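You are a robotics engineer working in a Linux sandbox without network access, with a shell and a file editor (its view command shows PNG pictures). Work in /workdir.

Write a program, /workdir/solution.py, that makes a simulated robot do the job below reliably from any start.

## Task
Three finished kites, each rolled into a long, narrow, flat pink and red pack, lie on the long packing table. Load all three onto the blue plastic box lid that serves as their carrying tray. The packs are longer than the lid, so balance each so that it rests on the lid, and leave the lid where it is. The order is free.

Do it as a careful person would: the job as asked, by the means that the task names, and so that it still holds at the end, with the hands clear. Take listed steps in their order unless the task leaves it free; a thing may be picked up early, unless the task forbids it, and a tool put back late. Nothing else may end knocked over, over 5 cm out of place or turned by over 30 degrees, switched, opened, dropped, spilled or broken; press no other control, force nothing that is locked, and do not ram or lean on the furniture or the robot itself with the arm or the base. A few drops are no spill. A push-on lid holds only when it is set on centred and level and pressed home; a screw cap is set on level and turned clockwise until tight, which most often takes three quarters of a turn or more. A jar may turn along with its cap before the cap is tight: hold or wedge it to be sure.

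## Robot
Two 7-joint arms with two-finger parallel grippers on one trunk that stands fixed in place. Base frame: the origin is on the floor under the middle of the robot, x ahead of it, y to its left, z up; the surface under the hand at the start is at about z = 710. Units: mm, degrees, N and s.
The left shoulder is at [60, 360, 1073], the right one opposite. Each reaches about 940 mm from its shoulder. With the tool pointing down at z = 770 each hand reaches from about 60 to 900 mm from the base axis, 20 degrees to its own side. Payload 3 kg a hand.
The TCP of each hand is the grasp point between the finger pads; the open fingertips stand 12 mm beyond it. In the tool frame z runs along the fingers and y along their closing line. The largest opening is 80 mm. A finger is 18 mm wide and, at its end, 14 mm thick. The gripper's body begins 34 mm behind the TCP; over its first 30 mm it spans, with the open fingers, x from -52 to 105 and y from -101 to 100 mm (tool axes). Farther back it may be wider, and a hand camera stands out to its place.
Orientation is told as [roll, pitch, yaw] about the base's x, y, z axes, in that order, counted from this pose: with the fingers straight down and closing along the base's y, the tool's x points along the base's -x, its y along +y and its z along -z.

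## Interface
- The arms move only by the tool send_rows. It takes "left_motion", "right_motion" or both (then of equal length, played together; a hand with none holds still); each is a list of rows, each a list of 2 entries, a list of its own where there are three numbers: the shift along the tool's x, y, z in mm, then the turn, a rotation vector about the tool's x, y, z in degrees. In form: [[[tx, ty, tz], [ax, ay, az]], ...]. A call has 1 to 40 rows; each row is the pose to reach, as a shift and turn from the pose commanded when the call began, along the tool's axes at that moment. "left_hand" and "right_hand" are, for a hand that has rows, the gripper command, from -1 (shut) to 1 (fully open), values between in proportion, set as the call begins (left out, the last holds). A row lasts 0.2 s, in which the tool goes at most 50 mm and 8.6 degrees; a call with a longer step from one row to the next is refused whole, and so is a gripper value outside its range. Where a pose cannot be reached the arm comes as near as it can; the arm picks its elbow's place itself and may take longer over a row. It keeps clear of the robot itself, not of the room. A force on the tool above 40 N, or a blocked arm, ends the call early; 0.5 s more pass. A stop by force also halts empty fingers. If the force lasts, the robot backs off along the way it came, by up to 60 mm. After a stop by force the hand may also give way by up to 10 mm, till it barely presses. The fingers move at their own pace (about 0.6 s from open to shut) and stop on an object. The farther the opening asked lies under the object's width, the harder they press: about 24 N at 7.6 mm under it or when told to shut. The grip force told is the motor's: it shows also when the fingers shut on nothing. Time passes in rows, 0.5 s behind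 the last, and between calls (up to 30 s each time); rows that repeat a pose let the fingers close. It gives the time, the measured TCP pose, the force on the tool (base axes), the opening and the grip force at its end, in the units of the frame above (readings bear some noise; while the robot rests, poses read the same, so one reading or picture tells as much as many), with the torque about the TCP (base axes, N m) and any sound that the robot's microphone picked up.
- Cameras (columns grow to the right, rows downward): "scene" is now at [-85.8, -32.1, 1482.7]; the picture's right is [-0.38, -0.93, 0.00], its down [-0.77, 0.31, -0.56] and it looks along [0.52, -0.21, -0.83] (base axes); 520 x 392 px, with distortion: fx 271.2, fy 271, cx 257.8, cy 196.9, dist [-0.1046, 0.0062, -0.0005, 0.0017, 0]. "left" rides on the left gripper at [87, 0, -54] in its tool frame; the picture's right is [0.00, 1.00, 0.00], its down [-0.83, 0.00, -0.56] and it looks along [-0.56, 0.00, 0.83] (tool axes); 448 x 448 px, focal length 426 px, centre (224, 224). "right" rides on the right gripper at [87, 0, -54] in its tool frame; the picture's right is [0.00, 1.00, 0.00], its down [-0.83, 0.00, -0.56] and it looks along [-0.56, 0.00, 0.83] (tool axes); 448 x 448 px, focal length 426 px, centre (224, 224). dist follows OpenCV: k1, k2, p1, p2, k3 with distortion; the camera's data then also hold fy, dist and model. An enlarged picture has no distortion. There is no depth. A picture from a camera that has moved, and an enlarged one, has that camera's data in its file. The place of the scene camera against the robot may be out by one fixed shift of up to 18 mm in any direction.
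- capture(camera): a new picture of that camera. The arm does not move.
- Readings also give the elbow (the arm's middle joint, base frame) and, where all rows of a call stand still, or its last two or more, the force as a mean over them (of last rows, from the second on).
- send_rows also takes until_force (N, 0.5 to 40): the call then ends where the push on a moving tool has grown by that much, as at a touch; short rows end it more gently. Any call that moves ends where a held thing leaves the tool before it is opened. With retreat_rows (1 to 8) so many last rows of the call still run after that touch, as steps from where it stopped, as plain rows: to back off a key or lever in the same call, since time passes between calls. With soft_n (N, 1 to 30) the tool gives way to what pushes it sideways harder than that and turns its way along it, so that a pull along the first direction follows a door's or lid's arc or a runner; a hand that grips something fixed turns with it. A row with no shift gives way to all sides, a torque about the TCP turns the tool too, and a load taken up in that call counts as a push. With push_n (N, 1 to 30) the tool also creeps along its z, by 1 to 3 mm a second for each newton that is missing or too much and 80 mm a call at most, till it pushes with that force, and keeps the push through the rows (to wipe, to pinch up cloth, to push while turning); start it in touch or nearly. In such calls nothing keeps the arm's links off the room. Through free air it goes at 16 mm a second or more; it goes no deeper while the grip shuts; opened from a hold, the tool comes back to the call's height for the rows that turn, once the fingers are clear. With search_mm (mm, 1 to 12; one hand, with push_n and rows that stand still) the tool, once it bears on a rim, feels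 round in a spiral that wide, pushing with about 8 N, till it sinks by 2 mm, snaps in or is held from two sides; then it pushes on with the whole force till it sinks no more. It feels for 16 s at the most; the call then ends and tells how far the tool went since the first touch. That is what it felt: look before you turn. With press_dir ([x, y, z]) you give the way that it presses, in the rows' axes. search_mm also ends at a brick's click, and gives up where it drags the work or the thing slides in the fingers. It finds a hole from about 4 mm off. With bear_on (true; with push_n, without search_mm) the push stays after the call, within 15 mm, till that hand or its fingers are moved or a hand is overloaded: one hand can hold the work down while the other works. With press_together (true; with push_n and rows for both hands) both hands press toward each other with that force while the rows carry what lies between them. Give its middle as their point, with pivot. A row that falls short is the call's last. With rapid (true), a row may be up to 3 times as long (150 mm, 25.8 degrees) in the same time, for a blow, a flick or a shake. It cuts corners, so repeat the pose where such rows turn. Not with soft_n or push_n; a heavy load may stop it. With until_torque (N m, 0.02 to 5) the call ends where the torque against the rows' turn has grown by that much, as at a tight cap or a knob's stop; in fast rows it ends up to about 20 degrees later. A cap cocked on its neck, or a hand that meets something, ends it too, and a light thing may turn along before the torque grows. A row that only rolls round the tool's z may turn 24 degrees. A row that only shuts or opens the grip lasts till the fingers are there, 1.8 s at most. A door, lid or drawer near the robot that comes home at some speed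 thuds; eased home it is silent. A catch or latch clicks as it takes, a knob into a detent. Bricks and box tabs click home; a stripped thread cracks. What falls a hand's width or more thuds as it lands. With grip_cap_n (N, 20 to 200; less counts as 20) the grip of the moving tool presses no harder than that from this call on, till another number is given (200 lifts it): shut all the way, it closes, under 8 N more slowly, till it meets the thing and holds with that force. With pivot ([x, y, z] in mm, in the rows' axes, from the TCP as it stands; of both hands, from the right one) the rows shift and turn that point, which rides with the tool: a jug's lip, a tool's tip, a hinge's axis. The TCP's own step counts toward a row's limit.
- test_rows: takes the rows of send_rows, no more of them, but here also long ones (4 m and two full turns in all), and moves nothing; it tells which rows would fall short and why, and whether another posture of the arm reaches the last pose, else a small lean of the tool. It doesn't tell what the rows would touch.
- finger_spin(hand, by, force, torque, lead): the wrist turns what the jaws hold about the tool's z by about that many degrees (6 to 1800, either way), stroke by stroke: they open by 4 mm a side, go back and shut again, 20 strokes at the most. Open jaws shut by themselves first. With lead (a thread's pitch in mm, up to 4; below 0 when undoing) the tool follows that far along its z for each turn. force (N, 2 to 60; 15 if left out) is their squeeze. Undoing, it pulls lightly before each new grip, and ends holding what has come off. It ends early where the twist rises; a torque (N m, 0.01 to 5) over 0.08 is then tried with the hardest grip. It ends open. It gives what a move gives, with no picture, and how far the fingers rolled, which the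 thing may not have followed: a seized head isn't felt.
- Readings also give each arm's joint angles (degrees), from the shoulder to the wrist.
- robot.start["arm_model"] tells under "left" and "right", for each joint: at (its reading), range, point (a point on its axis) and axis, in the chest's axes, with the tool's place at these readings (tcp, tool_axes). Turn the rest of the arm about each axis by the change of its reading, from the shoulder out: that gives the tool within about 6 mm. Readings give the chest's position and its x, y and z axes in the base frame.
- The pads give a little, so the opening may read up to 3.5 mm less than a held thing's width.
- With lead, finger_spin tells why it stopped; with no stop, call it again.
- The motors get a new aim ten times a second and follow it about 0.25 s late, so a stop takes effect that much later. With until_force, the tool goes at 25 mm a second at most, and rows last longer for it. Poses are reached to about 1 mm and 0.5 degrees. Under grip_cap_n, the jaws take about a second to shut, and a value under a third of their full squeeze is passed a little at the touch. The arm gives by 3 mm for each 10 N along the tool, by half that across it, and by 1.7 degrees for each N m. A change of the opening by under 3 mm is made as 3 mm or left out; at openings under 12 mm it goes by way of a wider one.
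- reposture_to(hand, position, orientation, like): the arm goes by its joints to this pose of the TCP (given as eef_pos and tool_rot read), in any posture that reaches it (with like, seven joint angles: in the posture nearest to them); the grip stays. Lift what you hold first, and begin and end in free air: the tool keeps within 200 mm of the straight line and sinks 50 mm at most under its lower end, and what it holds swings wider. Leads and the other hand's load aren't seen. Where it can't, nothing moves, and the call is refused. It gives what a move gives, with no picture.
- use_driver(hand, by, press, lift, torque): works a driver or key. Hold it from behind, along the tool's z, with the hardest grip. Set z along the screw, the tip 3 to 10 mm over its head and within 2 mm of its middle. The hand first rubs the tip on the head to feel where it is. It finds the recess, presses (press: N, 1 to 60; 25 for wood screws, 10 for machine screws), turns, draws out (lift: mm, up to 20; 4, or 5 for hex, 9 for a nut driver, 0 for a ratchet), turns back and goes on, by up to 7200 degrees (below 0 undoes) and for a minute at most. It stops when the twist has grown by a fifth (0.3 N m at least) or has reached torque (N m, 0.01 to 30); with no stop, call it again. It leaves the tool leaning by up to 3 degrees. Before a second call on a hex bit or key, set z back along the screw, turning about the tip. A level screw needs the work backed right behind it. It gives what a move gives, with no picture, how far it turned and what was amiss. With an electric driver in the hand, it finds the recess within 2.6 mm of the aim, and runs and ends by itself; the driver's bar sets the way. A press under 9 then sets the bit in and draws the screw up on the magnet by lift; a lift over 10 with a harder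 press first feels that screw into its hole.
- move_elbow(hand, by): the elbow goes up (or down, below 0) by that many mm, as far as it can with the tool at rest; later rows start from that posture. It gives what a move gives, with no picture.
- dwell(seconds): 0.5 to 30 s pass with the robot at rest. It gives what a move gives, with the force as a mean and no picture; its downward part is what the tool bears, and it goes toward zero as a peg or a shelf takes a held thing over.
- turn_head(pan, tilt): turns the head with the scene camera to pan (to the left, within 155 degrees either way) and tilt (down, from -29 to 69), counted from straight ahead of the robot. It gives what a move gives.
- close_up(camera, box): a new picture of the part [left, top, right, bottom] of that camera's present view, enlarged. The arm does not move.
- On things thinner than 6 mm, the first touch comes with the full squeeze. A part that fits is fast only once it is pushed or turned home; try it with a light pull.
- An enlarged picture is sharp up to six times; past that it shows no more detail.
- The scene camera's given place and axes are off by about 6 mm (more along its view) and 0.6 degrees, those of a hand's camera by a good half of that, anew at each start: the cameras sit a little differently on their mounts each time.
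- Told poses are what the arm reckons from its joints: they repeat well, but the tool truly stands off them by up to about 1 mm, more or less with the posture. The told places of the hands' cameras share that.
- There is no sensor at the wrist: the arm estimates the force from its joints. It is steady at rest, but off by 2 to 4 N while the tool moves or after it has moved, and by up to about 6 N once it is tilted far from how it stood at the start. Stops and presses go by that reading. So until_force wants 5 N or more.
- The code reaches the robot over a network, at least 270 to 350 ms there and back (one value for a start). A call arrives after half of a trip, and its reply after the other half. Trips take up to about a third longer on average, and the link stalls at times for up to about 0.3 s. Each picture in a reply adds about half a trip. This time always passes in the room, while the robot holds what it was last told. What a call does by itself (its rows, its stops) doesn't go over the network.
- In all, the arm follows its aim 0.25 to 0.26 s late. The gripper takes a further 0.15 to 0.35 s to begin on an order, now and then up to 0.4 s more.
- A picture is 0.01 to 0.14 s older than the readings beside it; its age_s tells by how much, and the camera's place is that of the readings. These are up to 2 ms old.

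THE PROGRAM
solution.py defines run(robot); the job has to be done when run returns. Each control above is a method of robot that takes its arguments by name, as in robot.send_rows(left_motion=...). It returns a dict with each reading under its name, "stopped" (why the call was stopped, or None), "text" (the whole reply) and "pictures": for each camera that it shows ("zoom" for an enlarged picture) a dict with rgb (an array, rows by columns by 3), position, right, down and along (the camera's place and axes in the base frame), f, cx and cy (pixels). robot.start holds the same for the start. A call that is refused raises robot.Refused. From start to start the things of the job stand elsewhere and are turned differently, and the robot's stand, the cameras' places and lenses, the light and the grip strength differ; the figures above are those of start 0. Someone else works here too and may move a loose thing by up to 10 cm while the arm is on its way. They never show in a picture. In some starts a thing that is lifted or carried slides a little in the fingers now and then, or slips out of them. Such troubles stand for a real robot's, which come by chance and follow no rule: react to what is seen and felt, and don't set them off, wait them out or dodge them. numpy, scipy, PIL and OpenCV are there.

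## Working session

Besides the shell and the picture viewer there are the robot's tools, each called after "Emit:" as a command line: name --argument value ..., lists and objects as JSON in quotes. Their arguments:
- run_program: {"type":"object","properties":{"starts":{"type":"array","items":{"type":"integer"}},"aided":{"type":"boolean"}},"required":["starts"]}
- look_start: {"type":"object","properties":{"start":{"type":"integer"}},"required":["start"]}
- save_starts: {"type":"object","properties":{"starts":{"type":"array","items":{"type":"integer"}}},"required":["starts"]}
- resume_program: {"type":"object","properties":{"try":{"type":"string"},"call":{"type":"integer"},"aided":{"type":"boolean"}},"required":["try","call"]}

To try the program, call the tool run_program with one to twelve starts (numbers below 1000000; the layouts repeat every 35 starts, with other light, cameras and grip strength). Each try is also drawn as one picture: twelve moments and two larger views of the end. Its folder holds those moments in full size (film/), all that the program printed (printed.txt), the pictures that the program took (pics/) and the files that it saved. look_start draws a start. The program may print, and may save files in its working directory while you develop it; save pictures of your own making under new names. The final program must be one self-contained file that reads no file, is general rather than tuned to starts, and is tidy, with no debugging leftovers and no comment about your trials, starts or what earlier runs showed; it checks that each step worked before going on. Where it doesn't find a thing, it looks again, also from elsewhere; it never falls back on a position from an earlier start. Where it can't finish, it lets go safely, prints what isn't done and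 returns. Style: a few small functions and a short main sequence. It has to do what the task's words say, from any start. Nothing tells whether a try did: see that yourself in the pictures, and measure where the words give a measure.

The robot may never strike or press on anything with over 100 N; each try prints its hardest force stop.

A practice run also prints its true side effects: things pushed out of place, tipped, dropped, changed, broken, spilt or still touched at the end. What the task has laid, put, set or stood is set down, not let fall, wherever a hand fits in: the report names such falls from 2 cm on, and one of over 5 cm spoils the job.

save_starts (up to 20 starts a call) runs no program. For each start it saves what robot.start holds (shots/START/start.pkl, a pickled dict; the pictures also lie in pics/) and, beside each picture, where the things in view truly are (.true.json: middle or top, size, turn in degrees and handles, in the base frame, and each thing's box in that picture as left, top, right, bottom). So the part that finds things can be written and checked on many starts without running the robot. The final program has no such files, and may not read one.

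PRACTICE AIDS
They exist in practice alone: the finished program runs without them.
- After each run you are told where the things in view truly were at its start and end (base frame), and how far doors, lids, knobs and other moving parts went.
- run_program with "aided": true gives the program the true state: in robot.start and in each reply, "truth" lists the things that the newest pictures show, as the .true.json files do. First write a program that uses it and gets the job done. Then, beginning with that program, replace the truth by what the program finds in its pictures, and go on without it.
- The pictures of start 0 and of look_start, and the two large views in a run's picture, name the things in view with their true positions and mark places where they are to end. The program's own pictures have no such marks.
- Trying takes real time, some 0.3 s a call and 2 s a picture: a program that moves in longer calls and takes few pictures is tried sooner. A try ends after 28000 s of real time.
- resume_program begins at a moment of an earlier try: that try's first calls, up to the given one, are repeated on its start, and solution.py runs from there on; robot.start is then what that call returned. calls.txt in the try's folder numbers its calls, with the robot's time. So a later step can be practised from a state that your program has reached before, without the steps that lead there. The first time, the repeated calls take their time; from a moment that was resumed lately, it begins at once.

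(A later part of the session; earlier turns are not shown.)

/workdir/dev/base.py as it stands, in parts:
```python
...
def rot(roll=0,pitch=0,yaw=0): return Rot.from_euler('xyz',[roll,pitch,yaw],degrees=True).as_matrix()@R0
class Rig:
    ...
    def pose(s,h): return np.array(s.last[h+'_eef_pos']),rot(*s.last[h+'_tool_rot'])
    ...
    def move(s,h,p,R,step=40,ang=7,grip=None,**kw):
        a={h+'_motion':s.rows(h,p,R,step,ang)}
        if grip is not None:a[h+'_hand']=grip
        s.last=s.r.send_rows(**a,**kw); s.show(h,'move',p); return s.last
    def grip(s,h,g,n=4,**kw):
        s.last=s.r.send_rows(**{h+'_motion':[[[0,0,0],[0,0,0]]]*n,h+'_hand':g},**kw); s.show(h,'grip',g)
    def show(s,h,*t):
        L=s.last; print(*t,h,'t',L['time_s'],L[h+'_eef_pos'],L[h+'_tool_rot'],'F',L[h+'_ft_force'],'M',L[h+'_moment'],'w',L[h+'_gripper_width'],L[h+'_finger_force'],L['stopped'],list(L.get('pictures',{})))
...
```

View /workdir/v.png

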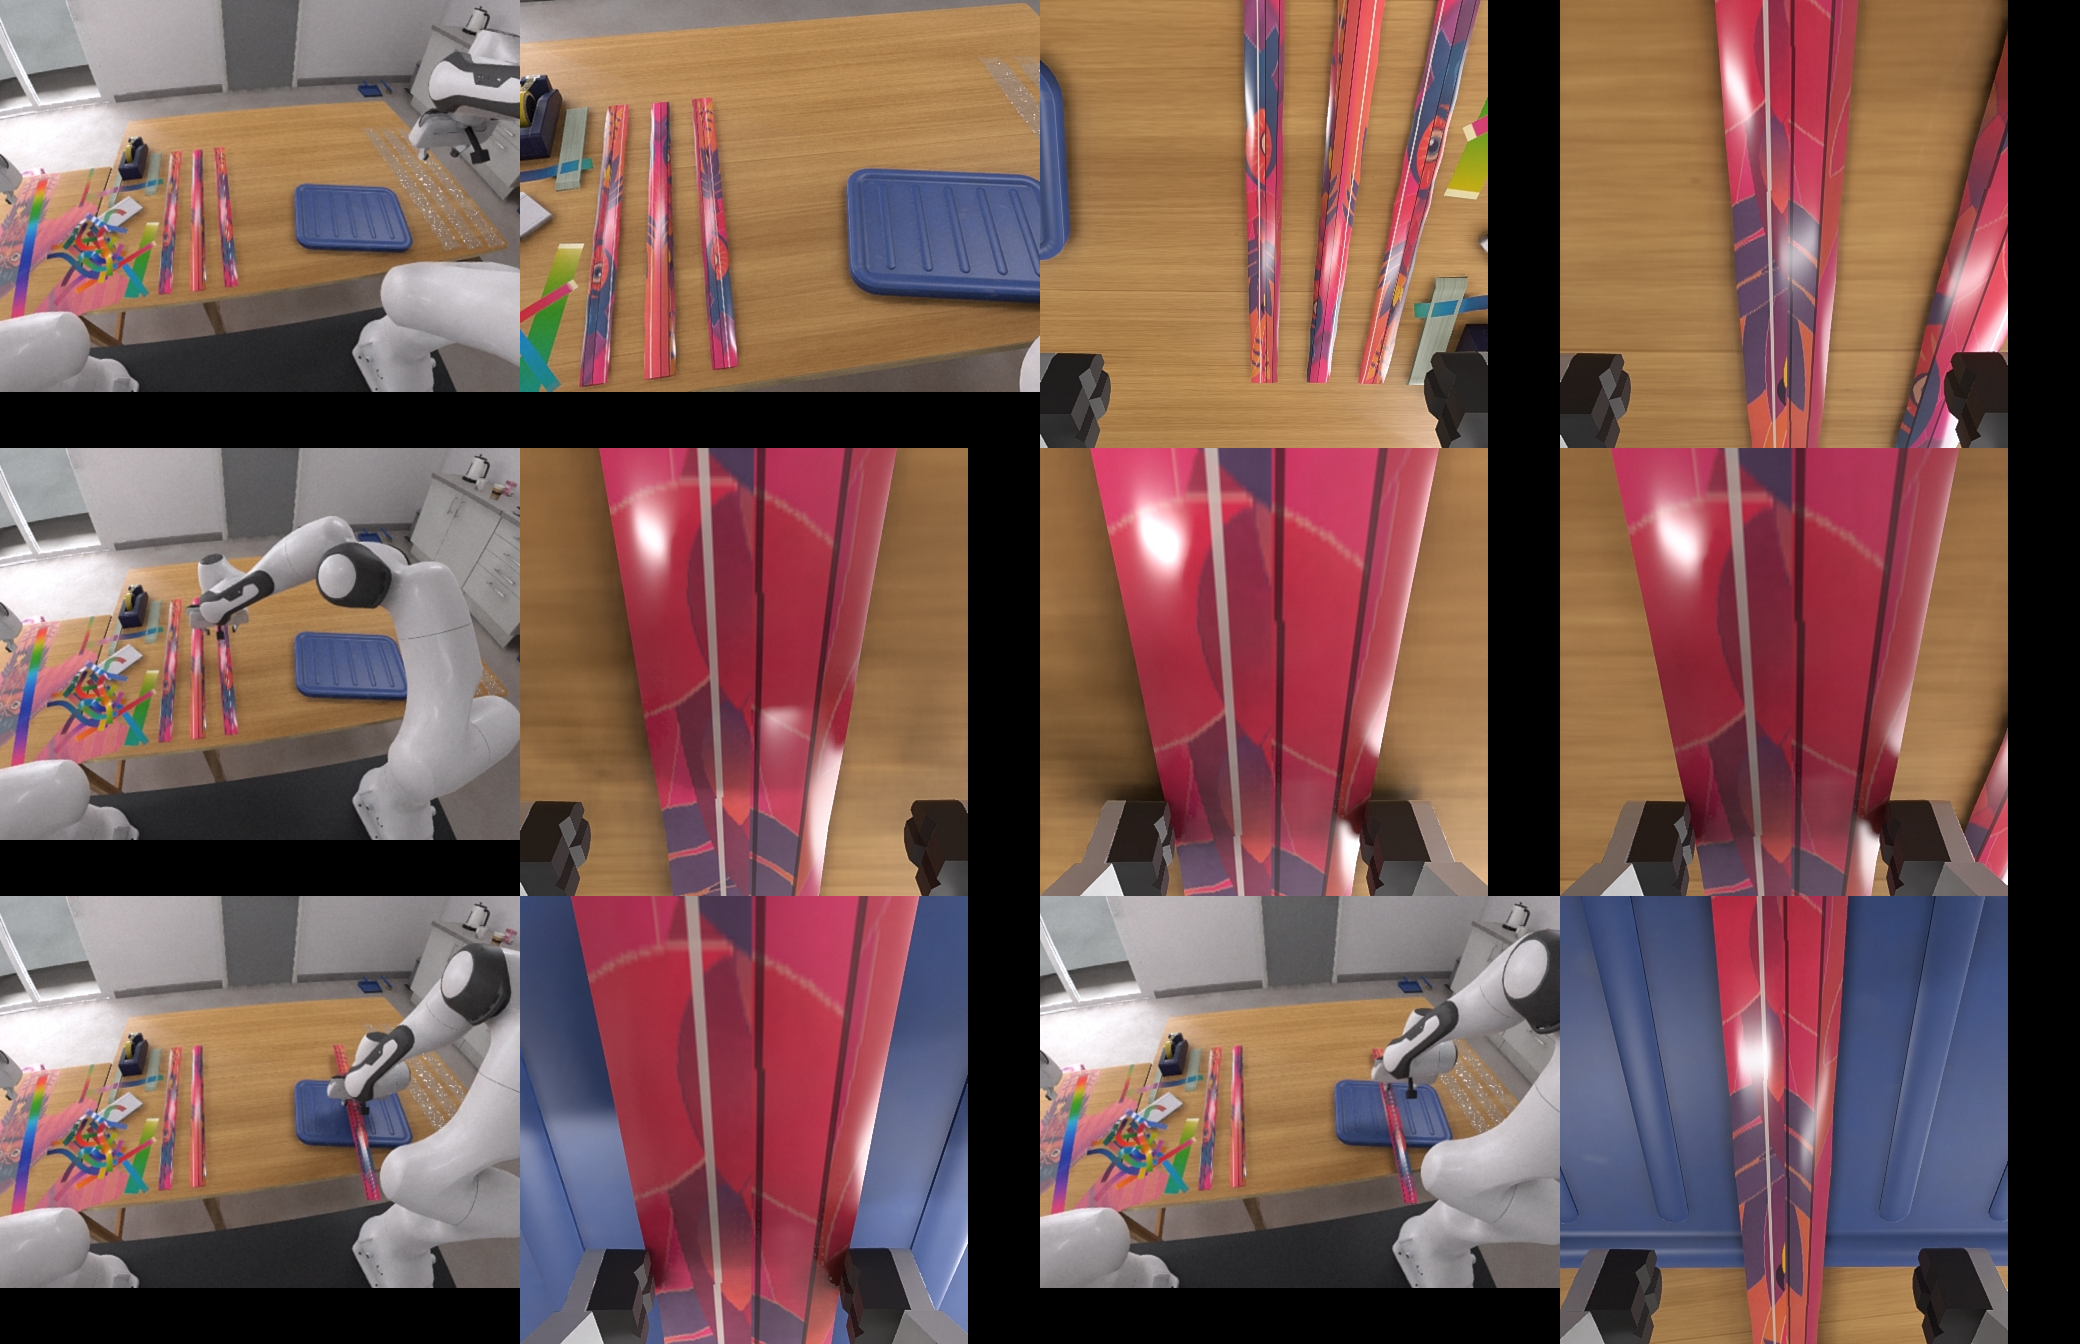

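```bash
cd /workdir; cat > dev/vis.py <<'E'
import numpy as np, cv2, json, pickle
from PIL import Image
def load(path):
    p=json.load(open(path+'.json')); p={k:(np.array(v) if isinstance(v,list) else v) for k,v in p.items()}
    p['rgb']=np.array(Image.open(path+'.png').convert('RGB')); return p
def project(pic,P):
    d=P-pic['position']; z=d@pic['along']; zz=np.maximum(z,1)
    x=d@pic['right']/zz; y=d@pic['down']/zz
    ok=z>1
    if 'dist' in pic:
        k1,k2,p1,p2,k3=pic['dist']; r=x*x+y*y; ok&=r<2.2; g=1+k1*r+k2*r*r+k3*r**3
        x,y=x*g+2*p1*x*y+p2*(r+2*x*x), y*g+p1*(r+2*y*y)+2*p2*x*y
    return pic['f']*x+pic['cx'], pic.get('fy',pic['f'])*y+pic['cy'], ok
def top(pic,z,x0=-200,x1=1300,y0=-900,y1=600,s=2):
    X,Y=np.meshgrid(np.arange(x1,x0,-s),np.arange(y1,y0,-s),indexing='ij')
    u,v,ok=project(pic,np.dstack([X,Y,np.full(X.shape,z)]).astype(float))
    u[~ok]=-9
    return cv2.remap(pic['rgb'],(u-.5).astype('f4'),(v-.5).astype('f4'),cv2.INTER_LINEAR)
E
python3 -c "
import sys; sys.path.insert(0,'dev')
from vis import *
ims=[]
for s in (25,30):
    p=load(f'shots/{s}/pics/000_scene'); im=top(p,740,s=1.5).copy()
    for x in range(-200,1300,100): 
        cv2.line(im,(0,int((1300-x)/1.5)),(1000,int((1300-x)/1.5)),(0,255,0),1); cv2.putText(im,str(x),(0,int((1300-x)/1.5)),0,.5,(255,255,0))
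    for y in range(-900,600,100):
        cv2.line(im,(int((600-y)/1.5),0),(int((600-y)/1.5),1000),(0,255,0),1); cv2.putText(im,str(y),(int((600-y)/1.5),15),0,.4,(255,255,0))
    ims.append(im)
Image.fromarray(np.hstack(ims)).save('v.png')"
```

```text
(no output)
```

View /workdir/v.png

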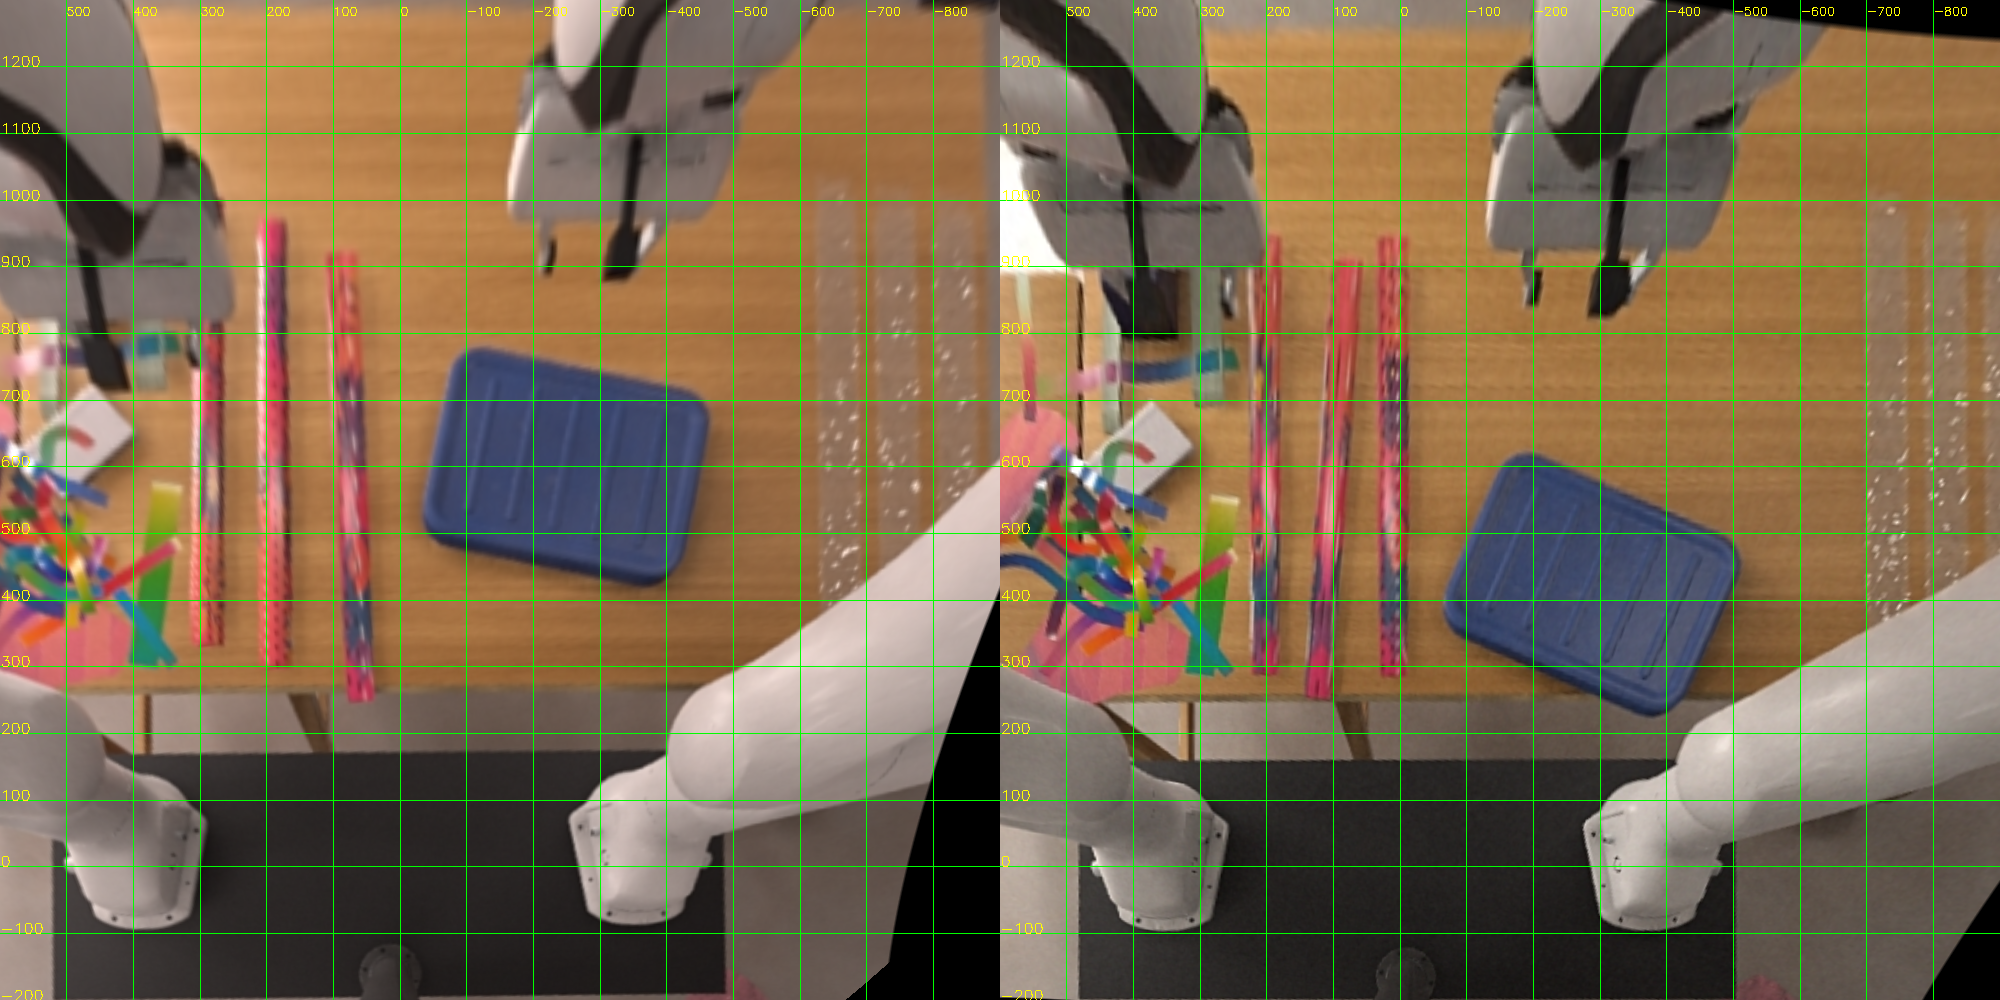

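```bash
cd /workdir; cat > dev/e2.py <<'E'
def kites(g,cam='scene'):
    r=g.r.capture(camera=cam)
    print('   ',[(t['centre'],t['yaw'],t['tilt'],t['foot_top_z']) for t in r['truth'] if t['name'] in('packed kite','box lid')])
def run(robot):
    g=Rig(robot)
    g.move('left',[380,520,1100],rot())
    for off,pitch in ((60,0),(120,0),(180,0),(0,-15),(60,-15),(0,-22)):
        x=650-off; R=rot(0,pitch,0)
        print('== off',off,'pitch',pitch)
        g.move('right',[x,20,780],R,grip=1)
        g.move('right',[x,20,735],R)
        g.move('right',[x,20,712],R,step=3,until_force=6)
        p,_=g.pose('right'); z=p[2]+1
        g.move('right',[x,20,z],R)
        g.grip('right',-1,5)
        g.move('right',[x,20,z+45],R,step=15)
        kites(g,'right')
        g.move('right',[x,-80,z+45],R,step=30)
        g.move('right',[x,20,z+45],R,step=30)
        kites(g,'right')
        g.move('right',[x,20,712],R,step=5,until_force=6)
        g.grip('right',1,4)
    g.move('right',[650,20,780],rot())
    g.move('right',[650,120,780],rot(),grip=-1)
    kites(g,'right')
    g.move('right',[650,120,740],rot())
    g.move('right',[650,120,715],rot(),step=3,until_force=6)
    g.last=robot.send_rows(right_motion=[[[0,-4*k,0],[0,0,0]] for k in range(1,9)],push_n=6); g.show('right','drag')
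    p,_=g.pose('right')
    g.move('right',[p[0],p[1],800],rot())
    kites(g,'right')
    kites(g)
E
cat dev/base.py dev/e2.py > solution.py
```

```text
(no output)
```

Emit:
run_program --starts '[27]' --aided true

```text
start 27: the program ran to its end; ended at 130 s after 82 calls; force stops 0; side effects: none; picture: runs/005_start27/film.png
truly, at the start (base frame, mm): packed kite middle [650.0, 20.0, 714.0], turned 90.0 degrees; box lid middle [504.0, -362.0, 722.0], turned -176.0 degrees; packed kite middle [650.0, 120.0, 714.0], turned 90.0 degrees; packed kite middle [678.0, 184.0, 714.0], turned 90.0 degrees; wide taped tail middle [449.0, 305.0, 710.0], its own corners [[587.0, 262.0, 710.0], [593.0, 308.0, 710.0], [311.0, 348.0, 710.0], [305.0, 302.0, 710.0]], 100% lying open; pack of seal bags middle [645.0, 416.0, 716.0], turned 133.0 degrees; curled ribbon middle [629.0, 443.0, 723.0], its own corners [[651.0, 397.0, 722.0], [660.0, 457.0, 726.0], [587.0, 486.0, 721.0], [626.0, 401.0, 724.0]], 100% lying open; taped tail middle [425.0, 363.0, 710.0], its own corners [[545.0, 440.0, 710.0], [533.0, 457.0, 710.0], [304.0, 286.0, 710.0], [317.0, 269.0, 710.0]], 100% lying open; curled ribbon middle [493.0, 440.0, 715.0], its own corners [[587.0, 452.0, 732.0], [559.0, 484.0, 716.0], [387.0, 416.0, 713.0], [391.0, 395.0, 710.0]], 100% lying open; curled ribbon middle [529.0, 448.0, 710.0], its own corners [[473.0, 361.0, 710.0], [598.0, 529.0, 710.0], [495.0, 437.0, 710.0], [454.0, 371.0, 710.0]], 100% lying open; taped tail middle [422.0, 388.0, 710.0], its own corners [[509.0, 273.0, 710.0], [354.0, 513.0, 710.0], [336.0, 502.0, 710.0], [491.0, 262.0, 710.0]], 100% lying open; curled ribbon middle [604.0, 471.0, 719.0], its own corners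 [[572.0, 375.0, 710.0], [672.0, 550.0, 713.0], [585.0, 476.0, 722.0], [552.0, 379.0, 710.0]], 100% lying open; curled ribbon middle [468.0, 448.0, 714.0], its own corners [[506.0, 375.0, 712.0], [483.0, 514.0, 724.0], [454.0, 526.0, 711.0], [442.0, 407.0, 711.0]], 100% lying open; curled ribbon middle [480.0, 460.0, 710.0], its own corners [[485.0, 435.0, 710.0], [572.0, 532.0, 710.0], [369.0, 444.0, 710.0], [366.0, 423.0, 710.0]], 100% lying open; curled ribbon middle [466.0, 479.0, 710.0], its own corners [[430.0, 379.0, 711.0], [539.0, 559.0, 710.0], [448.0, 483.0, 710.0], [410.0, 385.0, 711.0]], 100% lying open; curled ribbon middle [460.0, 496.0, 711.0], its own corners [[542.0, 406.0, 710.0], [462.0, 531.0, 711.0], [366.0, 569.0, 710.0], [503.0, 421.0, 711.0]], 100% lying open
truly, at the end (base frame, mm): packed kite middle [653.0, 21.0, 714.0], turned 90.0 degrees; box lid middle [504.0, -362.0, 722.0], turned -176.0 degrees; packed kite middle [650.0, 89.0, 714.0], turned 90.0 degrees; packed kite middle [678.0, 184.0, 714.0], turned 90.0 degrees; wide taped tail middle [449.0, 305.0, 710.0], its own corners [[587.0, 262.0, 710.0], [593.0, 308.0, 710.0], [311.0, 348.0, 710.0], [305.0, 302.0, 710.0]], 100% lying open; wide pack of sealing strips middle [867.0, 312.0, 713.0], its own corners [[1000.0, 293.0, 711.0], [999.0, 339.0, 711.0], [734.0, 332.0, 711.0], [736.0, 286.0, 711.0]], 100% lying open; pack of seal bags middle [645.0, 416.0, 716.0], turned 133.0 degrees; curled ribbon middle [629.0, 443.0, 723.0], its own corners [[651.0, 397.0, 722.0], [660.0, 457.0, 726.0], [587.0, 486.0, 721.0], [626.0, 401.0, 724.0]], 100% lying open; taped tail middle [425.0, 363.0, 710.0], its own corners [[545.0, 440.0, 710.0], [533.0, 457.0, 710.0], [304.0, 286.0, 710.0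], [317.0, 269.0, 710.0]], 100% lying open; wide rainbow ribbon middle [782.0, 424.0, 713.0], its own corners [[820.0, 269.0, 712.0], [781.0, 586.0, 710.0], [748.0, 583.0, 710.0], [783.0, 283.0, 716.0]], 100% lying open; taped tail middle [422.0, 388.0, 710.0], its own corners [[509.0, 273.0, 710.0], [354.0, 513.0, 710.0], [336.0, 502.0, 710.0], [491.0, 262.0, 710.0]], 100% lying open; curled ribbon middle [529.0, 448.0, 710.0], its own corners [[473.0, 361.0, 710.0], [598.0, 529.0, 710.0], [495.0, 437.0, 710.0], [454.0, 371.0, 710.0]], 100% lying open; curled ribbon middle [375.0, 509.0, 710.0], its own corners [[426.0, 433.0, 710.0], [395.0, 518.0, 710.0], [315.0, 579.0, 710.0], [406.0, 430.0, 711.0]], 100% lying open; curled ribbon middle [604.0, 471.0, 719.0], its own corners [[572.0, 375.0, 710.0], [672.0, 550.0, 713.0], [585.0, 476.0, 722.0], [552.0, 379.0, 710.0]], 100% lying open; printed film offcut middle [336.0, 491.0, 710.0], its own corners [[415.0, 406.0, 710.0], [411.0, 559.0, 710.0], [267.0, 649.0, 710.0], [296.0, 364.0, 710.0]], 100% lying open; curled ribbon middle [493.0, 440.0, 715.0], its own corners [[587.0, 452.0, 732.0], [559.0, 484.0, 716.0], [387.0, 416.0, 713.0], [391.0, 395.0, 710.0]], 100% lying open
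-80, np.float64(771.3)] right t 111.3 [650.2, -78.6, 772.6] [0.0, -22.3, 0.0] F [-1.2, -0.5, -2.4] M [0.1, -0.14, 0.11] w 46.9 42.3 None []
move [650, 20, np.float64(771.3)] right t 112.9 [649.8, 18.5, 769.9] [0.1, -21.6, -0.1] F [0.3, -1.4, -2.1] M [0.06, 0.0, 0.17] w 46.9 42.1 None []
    [([652.0, 20.0, 758.0], 91.0, 0, [754.0, 763.0]), ([504.0, -362.0, 722.0], -176.0, 0, [710.0, 733.0]), ([650.0, 120.0, 714.0], 90.0, 0, [710.0, 718.0]), ([678.0, 184.0, 714.0], 90.0, 0, [710.0, 718.0])]
move [650, 20, 712] right t 116.5 [650.4, 20.3, 726.2] [0.0, -22.0, -0.1] F [-0.3, 0.7, -1.9] M [0.0, 0.06, 0.11] w 46.9 42.4 stopped in row 12 (right hand): the force on the tool changed by as much as was asked; the commanded pose now lies on the row's line, as far along as the tool got []
grip 1 right t 118.5 [650.3, 20.5, 726.2] [-0.1, -22.0, -0.1] F [-0.5, 1.1, -2.5] M [-0.04, -0.16, 0.16] w 79.9 0.0 None []
move [650, 20, 780] right t 120.1 [649.6, 19.9, 780.3] [0.1, -0.1, 0.6] F [0.9, 0.1, -1.5] M [0.04, 0.12, 0.17] w 79.9 0.1 None []
move [650, 120, 780] right t 122.0 [649.9, 119.3, 779.4] [0.0, 0.1, 0.0] F [-0.2, 0.0, -1.2] M [0.08, -0.13, 0.27] w 0.0 31.2 None []
    [([653.0, 21.0, 714.0], 90.0, 0, [710.0, 718.0]), ([504.0, -362.0, 722.0], -176.0, 0, [710.0, 733.0]), ([650.0, 120.0, 714.0], 90.0, 0, [710.0, 718.0]), ([678.0, 184.0, 714.0], 90.0, 0, [710.0, 718.0])]
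move [650, 120, 740] right t 123.6 [650.5, 120.2, 739.6] [0.0, 0.2, 0.0] F [-0.6, -0.9, -1.6] M [0.15, -0.1, 0.12] w 0.0 30.2 None []
move [650, 120, 715] right t 125.6 [651.3, 120.6, 730.9] [0.0, 0.1, 0.0] F [-0.9, 0.0, -0.1] M [-0.11, -0.09, 0.18] w 0.0 30.8 stopped in row 6 (right hand): the force on the tool changed by as much as was asked; the commanded pose now lies on the row's line, as far along as the tool got []
drag right t 128.0 [651.7, 90.6, 730.8] [0.2, -0.1, -0.1] F [-0.8, 3.4, 5.2] M [-0.21, 0.0, 0.15] w 0.0 31.0 None []
move [np.float64(651.7), np.float64(90.6), 800] right t 129.2 [650.1, 88.4, 794.9] [-0.4, -0.1, -0.1] F [0.0, -1.6, -0.6] M [0.1, -0.09, 0.06] w 0.0 30.7 None []
    [([653.0, 21.0, 714.0], 90.0, 0, [710.0, 718.0]), ([504.0, -362.0, 722.0], -176.0, 0, [710.0, 733.0]), ([650.0, 89.0, 714.0], 90.0, 0, [710.0, 718.0]), ([678.0, 184.0, 714.0], 90.0, 0, [710.0, 718.0])]
    [([653.0, 21.0, 714.0], 90.0, 0, [710.0, 718.0]), ([504.0, -362.0, 722.0], -176.0, 0, [710.0, 733.0]), ([650.0, 89.0, 714.0], 90.0, 0, [710.0, 718.0]), ([678.0, 184.0, 714.0], 90.0, 0, [710.0, 718.0])]
```

```bash
cd /workdir/runs/005_start27; grep -E "==|^    |stopped|grip" printed.txt | sed 's/np.float64//; s/stopped in row.*/STOP/' | cut -c1-150
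```

```text
== off 60 pitch 0
move [590, 20, 712] right t 8.5 [590.6, 20.6, 723.0] [0.0, -0.1, 0.2] F [0.3, 0.3, -2.2] M [0.0, -0.01, 0.02] w 79.9 0.1 STOP
grip -1 right t 11.9 [589.8, 20.0, 724.0] [0.2, 0.1, -0.1] F [0.3, 0.1, -1.9] M [-0.03, 0.01, 0.22] w 46.9 41.5 None []
    [([650.0, 20.0, 759.0], 90.0, 0, [754.0, 764.0]), ([504.0, -362.0, 722.0], -176.0, 0, [710.0, 733.0]), ([650.0, 120.0, 714.0], 90.0, 0, [710.0, 71
    [([651.0, 20.0, 759.0], 90.0, 0, [753.0, 766.0]), ([504.0, -362.0, 722.0], -176.0, 0, [710.0, 733.0]), ([650.0, 120.0, 714.0], 90.0, 0, [710.0, 71
move [590, 20, 712] right t 20.7 [590.4, 20.1, 724.2] [0.1, 0.0, 0.0] F [0.4, -0.6, -0.6] M [0.09, 0.11, 0.04] w 46.9 42.0 STOP
grip 1 right t 22.8 [590.5, 20.1, 724.2] [0.1, 0.0, 0.0] F [0.4, -0.7, -1.3] M [0.06, 0.13, 0.03] w 79.9 0.1 None []
== off 120 pitch 0
move [530, 20, 712] right t 27.6 [530.3, 20.1, 722.8] [0.0, 0.2, 0.0] F [-0.1, -0.7, 0.2] M [-0.08, -0.01, 0.17] w 79.9 0.0 STOP
grip -1 right t 30.8 [529.5, 20.1, 724.0] [-0.2, -0.1, -0.1] F [0.0, 0.9, -0.1] M [-0.13, 0.17, 0.14] w 46.9 42.2 None []
    [([651.0, 20.0, 758.0], 90.0, 0, [752.0, 764.0]), ([504.0, -362.0, 722.0], -176.0, 0, [710.0, 733.0]), ([650.0, 120.0, 714.0], 90.0, 0, [710.0, 71
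    [([651.0, 20.0, 758.0], 90.0, 0, [753.0, 764.0]), ([504.0, -362.0, 722.0], -176.0, 0, [710.0, 733.0]), ([650.0, 120.0, 714.0], 90.0, 0, [710.0, 71
move [530, 20, 712] right t 39.5 [530.3, 19.5, 724.2] [0.0, 0.0, 0.1] F [0.0, -0.7, -0.9] M [0.11, -0.02, 0.05] w 46.9 41.8 STOP
grip 1 right t 41.5 [530.3, 19.5, 724.2] [0.0, 0.0, 0.2] F [-0.1, -0.8, -1.3] M [0.13, 0.01, 0.05] w 79.9 0.0 None []
== off 180 pitch 0
move [470, 20, 712] right t 46.3 [469.5, 20.4, 723.0] [0.1, -0.2, 0.1] F [-0.5, -0.9, -0.2] M [-0.19, -0.17, 0.17] w 79.9 0.1 STOP
grip -1 right t 49.5 [470.6, 19.8, 723.9] [-0.2, 0.0, 0.0] F [-0.3, 0.2, -1.5] M [-0.06, -0.09, 0.12] w 46.9 41.8 None []
    [([651.0, 21.0, 758.0], 90.0, 1, [751.0, 764.0]), ([504.0, -362.0, 722.0], -176.0, 0, [710.0, 733.0]), ([650.0, 120.0, 714.0], 90.0, 0, [710.0, 71
    [([652.0, 21.0, 759.0], 90.0, 0, [754.0, 765.0]), ([504.0, -362.0, 722.0], -176.0, 0, [710.0, 733.0]), ([650.0, 120.0, 714.0], 90.0, 0, [710.0, 71
move [470, 20, 712] right t 58.3 [470.4, 20.6, 723.9] [-0.1, -0.2, -0.1] F [0.0, -0.5, -0.2] M [0.19, 0.07, 0.06] w 46.9 41.8 STOP
grip 1 right t 60.3 [470.4, 20.5, 723.8] [-0.1, -0.2, 0.0] F [-0.8, 0.0, -0.9] M [0.07, -0.18, 0.11] w 79.9 0.2 None []
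== off 0 pitch -15
move [650, 20, 712] right t 66.8 [650.2, 19.1, 724.6] [0.0, -14.8, 0.1] F [-1.7, -0.7, -0.9] M [0.07, -0.18, 0.18] w 79.9 0.1 STOP
grip -1 right t 70.0 [649.8, 20.6, 725.8] [-0.2, -15.3, -0.4] F [-1.7, -0.5, -2.9] M [-0.02, -0.43, 0.05] w 46.9 41.4 None []
    [([652.0, 21.0, 759.0], 91.0, 0, [753.0, 765.0]), ([504.0, -362.0, 722.0], -176.0, 0, [710.0, 733.0]), ([650.0, 120.0, 714.0], 90.0, 0, [710.0, 71
    [([652.0, 21.0, 759.0], 91.0, 0, [753.0, 765.0]), ([504.0, -362.0, 722.0], -176.0, 0, [710.0, 733.0]), ([650.0, 120.0, 714.0], 90.0, 0, [710.0, 71
move [650, 20, 712] right t 78.5 [650.7, 20.2, 725.7] [0.0, -15.1, 0.1] F [0.0, -0.2, -1.6] M [-0.02, -0.13, 0.19] w 46.9 41.9 STOP
grip 1 right t 80.6 [650.8, 20.2, 725.7] [0.0, -15.1, 0.1] F [0.4, 0.1, -2.4] M [0.01, 0.03, 0.24] w 79.9 0.0 None []
== off 60 pitch -15
move [590, 20, 712] right t 85.3 [590.1, 19.8, 724.7] [0.0, -15.0, -0.3] F [-2.3, -1.7, 0.8] M [0.09, -0.03, 0.16] w 79.9 0.0 STOP
grip -1 right t 88.5 [590.2, 20.0, 725.6] [0.0, -15.0, 0.2] F [-0.4, -1.4, -1.3] M [0.17, 0.24, 0.12] w 46.9 42.4 None []
    [([652.0, 21.0, 759.0], 91.0, 0, [755.0, 764.0]), ([504.0, -362.0, 722.0], -176.0, 0, [710.0, 733.0]), ([650.0, 120.0, 714.0], 90.0, 0, [710.0, 71
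    [([652.0, 21.0, 760.0], 90.0, 0, [756.0, 764.0]), ([504.0, -362.0, 722.0], -176.0, 0, [710.0, 733.0]), ([650.0, 120.0, 714.0], 90.0, 0, [710.0, 71
move [590, 20, 712] right t 97.4 [590.3, 20.7, 725.4] [0.0, -15.0, 0.2] F [0.2, -0.6, -0.6] M [0.02, 0.26, 0.21] w 46.9 42.4 STOP
grip 1 right t 99.4 [590.3, 20.7, 725.4] [0.0, -15.0, 0.2] F [-0.1, -0.6, -1.1] M [0.02, 0.04, 0.17] w 79.9 0.1 None []
== off 0 pitch -22
move [650, 20, 712] right t 104.1 [649.7, 19.9, 725.3] [-0.1, -22.2, 0.0] F [-0.3, -1.5, -1.8] M [0.13, -0.11, 0.22] w 79.9 0.0 STOP
grip -1 right t 107.5 [649.9, 20.0, 726.2] [0.1, -21.6, -0.1] F [0.7, -1.2, -1.4] M [0.12, 0.13, 0.23] w 46.9 41.2 None []
    [([653.0, 20.0, 759.0], 91.0, 1, [751.0, 766.0]), ([504.0, -362.0, 722.0], -176.0, 0, [710.0, 733.0]), ([650.0, 120.0, 714.0], 90.0, 0, [710.0, 71
    [([652.0, 20.0, 758.0], 91.0, 0, [754.0, 763.0]), ([504.0, -362.0, 722.0], -176.0, 0, [710.0, 733.0]), ([650.0, 120.0, 714.0], 90.0, 0, [710.0, 71
move [650, 20, 712] right t 116.5 [650.4, 20.3, 726.2] [0.0, -22.0, -0.1] F [-0.3, 0.7, -1.9] M [0.0, 0.06, 0.11] w 46.9 42.4 STOP
grip 1 right t 118.5 [650.3, 20.5, 726.2] [-0.1, -22.0, -0.1] F [-0.5, 1.1, -2.5] M [-0.04, -0.16, 0.16] w 79.9 0.0 None []
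    [([653.0, 21.0, 714.0], 90.0, 0, [710.0, 718.0]), ([504.0, -362.0, 722.0], -176.0, 0, [710.0, 733.0]), ([650.0, 120.0, 714.0], 90.0, 0, [710.0, 71
move [650, 120, 715] right t 125.6 [651.3, 120.6, 730.9] [0.0, 0.1, 0.0] F [-0.9, 0.0, -0.1] M [-0.11, -0.09, 0.18] w 0.0 30.8 STOP
    [([653.0, 21.0, 714.0], 90.0, 0, [710.0, 718.0]), ([504.0, -362.0, 722.0], -176.0, 0, [710.0, 733.0]), ([650.0, 89.0, 714.0], 90.0, 0, [710.0, 718
    [([653.0, 21.0, 714.0], 90.0, 0, [710.0, 718.0]), ([504.0, -362.0, 722.0], -176.0, 0, [710.0, 733.0]), ([650.0, 89.0, 714.0], 90.0, 0, [710.0, 718
```

```bash
cd /workdir; cat > dev/col.py <<'E'
import sys; sys.path.insert(0,'dev')
from vis import *
tiles=[];K=[];W=[];Lb=[]
def pts(c,yaw,a,b,z):
    u=np.array([np.cos(np.radians(yaw)),np.sin(np.radians(yaw)),0]); v=np.array([-u[1],u[0],0])
    A,B=np.meshgrid(a,b,indexing='ij'); return np.array([c[0],c[1],z])+A[...,None]*u+B[...,None]*v
for s in range(35):
  line=f'{s:2d}'
  for cam in ('scene','left','right'):
    p=load(f'shots/{s}/pics/000_{cam}'); hsv=cv2.cvtColor(p['rgb'].astype('f4')/255,cv2.COLOR_RGB2HSV)
    h,sa,v=hsv.transpose(2,0,1)
    w=(h>18)&(h<50)&(sa>.3); b=(h>200)&(h<250)&(sa>.35)
    f=lambda m,x,k=1:'/'.join('%d'%q for q in np.percentile(x[m]*k,[3,50,97])) if m.sum()>2000 else '-'
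    line+=f' | w h{f(w,h)} s{f(w,sa,100)} v{f(w,v,100)}'
    if cam!='left': line+=f' b h{f(b,h)} s{f(b,sa,100)}'
  print(line)
W=Image.new('RGB',(224*9,224*4))
for s in range(35): W.paste(Image.open(f'shots/{s}/pics/000_left.png').resize((224,224),Image.LANCZOS),(224*(s%9),224*(s//9)))
W.save('v.png')
E
python3 dev/col.py
```

```text
 0 | w h22/31/33 s32/51/57 v32/65/78 b h209/226/236 s35/43/62 | w h22/31/33 s39/55/60 v27/65/79 | w h30/32/33 s47/53/56 v60/71/78 b h223/225/227 s35/44/51
 1 | w h21/28/31 s30/58/65 v30/67/86 b h210/227/234 s35/41/68 | w h21/29/34 s46/61/66 v30/81/100 | w h22/30/31 s36/59/63 v14/84/94 b h222/225/229 s35/43/49
 2 | w h24/30/33 s32/52/59 v31/63/76 b h203/225/233 s36/45/69 | w h22/31/37 s37/55/86 v30/60/77 | w h28/31/33 s47/54/58 v50/67/76 b h223/225/229 s37/46/52
 3 | w h24/32/44 s31/51/62 v39/72/92 b h- s- | w h22/35/46 s34/49/62 v32/87/92 | w h24/31/34 s43/58/63 v24/87/96 b h222/224/227 s35/41/48
 4 | w h22/30/33 s31/57/65 v17/66/92 b h205/224/231 s35/40/65 | w h22/31/38 s34/57/63 v21/67/83 | w h29/32/33 s45/56/59 v35/68/73 b h223/225/228 s35/44/50
 5 | w h19/27/29 s31/56/65 v28/54/82 b h210/228/232 s35/39/56 | w h23/30/32 s41/58/63 v37/66/75 | w h29/32/33 s45/54/60 v41/81/98 b h223/225/226 s35/43/49
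 6 | w h24/29/32 s31/53/59 v37/57/74 b h207/226/230 s35/43/66 | w h22/29/32 s39/56/61 v21/64/72 | w h28/30/31 s46/55/59 v54/66/76 b h223/226/230 s35/43/52
 7 | w h24/30/34 s32/52/59 v41/60/88 b h207/225/236 s37/46/73 | w h25/32/34 s42/52/59 v29/65/86 | w h29/31/32 s44/54/59 v48/63/76 b h224/226/228 s36/45/52
 8 | w h24/30/32 s34/56/62 v41/69/83 b h206/225/229 s35/39/60 | w h21/30/32 s39/57/65 v32/71/87 | w h29/32/32 s51/57/61 v46/69/75 b h223/225/227 s35/40/49
 9 | w h24/31/34 s33/56/62 v40/69/94 b h217/224/227 s35/41/54 | w h24/33/36 s40/59/64 v34/74/98 | w h29/33/37 s38/55/59 v62/88/100 b h221/223/225 s35/41/47
10 | w h23/29/31 s32/53/60 v38/59/83 b h212/226/234 s37/44/69 | w h24/31/33 s41/51/57 v54/87/98 | w h30/33/34 s41/50/54 v63/76/82 b h223/224/226 s36/47/53
11 | w h22/29/31 s32/55/61 v28/56/85 b h207/226/231 s36/43/64 | w h24/29/31 s39/56/61 v40/67/76 | w h27/30/32 s47/56/60 v47/65/78 b h223/226/229 s35/43/52
12 | w h22/28/31 s33/57/63 v27/53/71 b h217/226/229 s36/43/52 | w h21/29/38 s38/58/76 v24/59/69 | w h28/31/32 s44/54/59 v49/62/73 b h223/225/228 s37/46/52
13 | w h23/32/35 s31/52/60 v28/59/76 b h209/223/231 s35/43/67 | w h24/34/36 s38/52/58 v35/76/86 | w h32/34/35 s42/49/54 v59/72/80 b h221/222/224 s37/48/53
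14 | w h24/31/33 s32/49/56 v31/57/74 b h211/225/234 s38/50/71 | w h28/33/35 s39/48/54 v51/76/90 | w h30/32/33 s37/48/54 v63/80/86 b h222/224/225 s37/47/53
15 | w h23/29/31 s32/54/61 v39/61/80 b h206/226/239 s37/45/71 | w h22/29/32 s39/57/63 v27/65/76 | w h26/30/31 s45/55/59 v39/76/87 b h224/226/230 s35/42/49
16 | w h23/31/33 s32/53/60 v45/69/93 b h208/224/229 s37/45/63 | w h26/33/44 s35/53/59 v33/92/100 | w h26/31/32 s47/55/59 v45/77/85 b h223/225/227 s35/42/48
17 | w h22/29/33 s31/59/67 v14/56/74 b h206/224/231 s35/41/65 | w h21/29/33 s41/59/68 v20/71/91 | w h24/30/31 s38/63/67 v14/68/78 b h223/225/228 s35/38/45
18 | w h20/28/31 s30/58/67 v26/59/81 b h210/226/232 s35/42/62 | w h21/30/32 s38/58/63 v23/77/91 | w h28/32/33 s51/58/62 v43/68/77 b h222/224/226 s37/45/52
19 | w h24/30/33 s32/54/61 v32/58/85 b h208/224/235 s37/46/71 | w h24/31/34 s44/55/60 v35/60/68 | w h30/32/33 s49/57/61 v46/63/74 b h221/223/228 s36/44/49
20 | w h25/31/34 s33/51/58 v39/59/76 b h205/224/231 s37/49/70 | w h23/30/32 s45/55/61 v30/65/78 | w h30/32/33 s47/53/58 v43/70/80 b h222/224/226 s37/47/53
21 | w h24/30/33 s32/53/60 v38/58/79 b h205/224/236 s37/48/78 | w h24/31/34 s36/55/63 v22/52/72 | w h23/30/31 s39/56/60 v32/67/78 b h224/226/228 s35/43/49
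22 | w h27/35/38 s32/46/53 v33/58/72 b h204/222/240 s36/52/75 | w h24/30/32 s38/53/59 v36/71/80 | w h25/28/29 s49/58/61 v43/70/77 b h226/229/233 s35/42/47
23 | w h23/30/32 s33/54/61 v32/70/83 b h206/226/230 s35/40/62 | w h26/31/33 s41/53/58 v35/67/76 | w h29/34/35 s48/55/59 v51/78/89 b h220/222/225 s35/41/49
24 | w h24/29/32 s33/48/55 v46/66/87 b h212/226/231 s38/49/68 | w h26/32/34 s41/48/53 v35/61/70 | w h30/33/34 s42/47/51 v55/72/82 b h223/224/226 s44/52/59
25 | w h22/28/30 s34/56/63 v43/63/91 b h216/228/234 s36/41/62 | w h23/31/33 s43/53/59 v38/65/76 | w h29/32/32 s43/54/57 v64/72/80 b h223/225/227 s36/45/51
26 | w h23/29/32 s32/53/60 v35/56/75 b h204/225/240 s36/45/72 | w h24/32/33 s38/52/58 v34/65/74 | w h28/30/32 s40/51/55 v47/60/70 b h223/225/229 s39/49/57
27 | w h25/34/37 s33/49/57 v34/74/90 b h210/222/229 s35/43/64 | w h25/33/34 s38/51/56 v37/73/87 | w h32/33/41 s40/48/52 v74/97/100 b h222/224/225 s35/46/52
28 | w h22/29/33 s32/57/64 v33/64/95 b h203/225/232 s37/44/70 | w h25/32/35 s42/55/62 v25/80/87 | w h28/29/30 s57/61/64 v29/71/83 b h223/226/228 s36/43/49
29 | w h24/30/33 s31/51/58 v34/70/84 b h209/225/234 s36/45/72 | w h23/29/34 s45/57/69 v39/72/81 | w h28/30/31 s49/55/59 v58/72/78 b h224/226/230 s35/43/50
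30 | w h22/30/32 s34/56/62 v29/61/81 b h208/225/235 s35/41/67 | w h23/32/35 s42/56/62 v23/62/73 | w h28/31/32 s54/58/61 v43/64/70 b h222/224/227 s35/43/51
31 | w h24/30/32 s32/52/60 v30/55/79 b h204/225/240 s37/48/74 | w h23/31/33 s43/54/59 v36/64/75 | w h29/32/34 s40/52/56 v44/61/77 b h220/224/227 s38/50/57
32 | w h22/28/30 s31/56/61 v36/64/79 b h206/227/236 s35/43/75 | w h22/28/36 s37/58/64 v25/66/89 | w h28/31/32 s48/52/56 v54/73/82 b h224/226/228 s37/47/53
33 | w h23/30/33 s31/57/64 v24/60/78 b h204/224/231 s35/40/66 | w h21/31/33 s34/57/63 v19/74/86 | w h29/32/34 s48/56/60 v33/65/70 b h222/224/228 s36/43/50
34 | w h26/32/35 s31/51/59 v35/57/80 b h209/223/234 s38/49/70 | w h24/33/38 s34/55/60 v29/75/93 | w h32/39/48 s39/48/56 v93/100/100 b h221/223/225 s35/43/49
```

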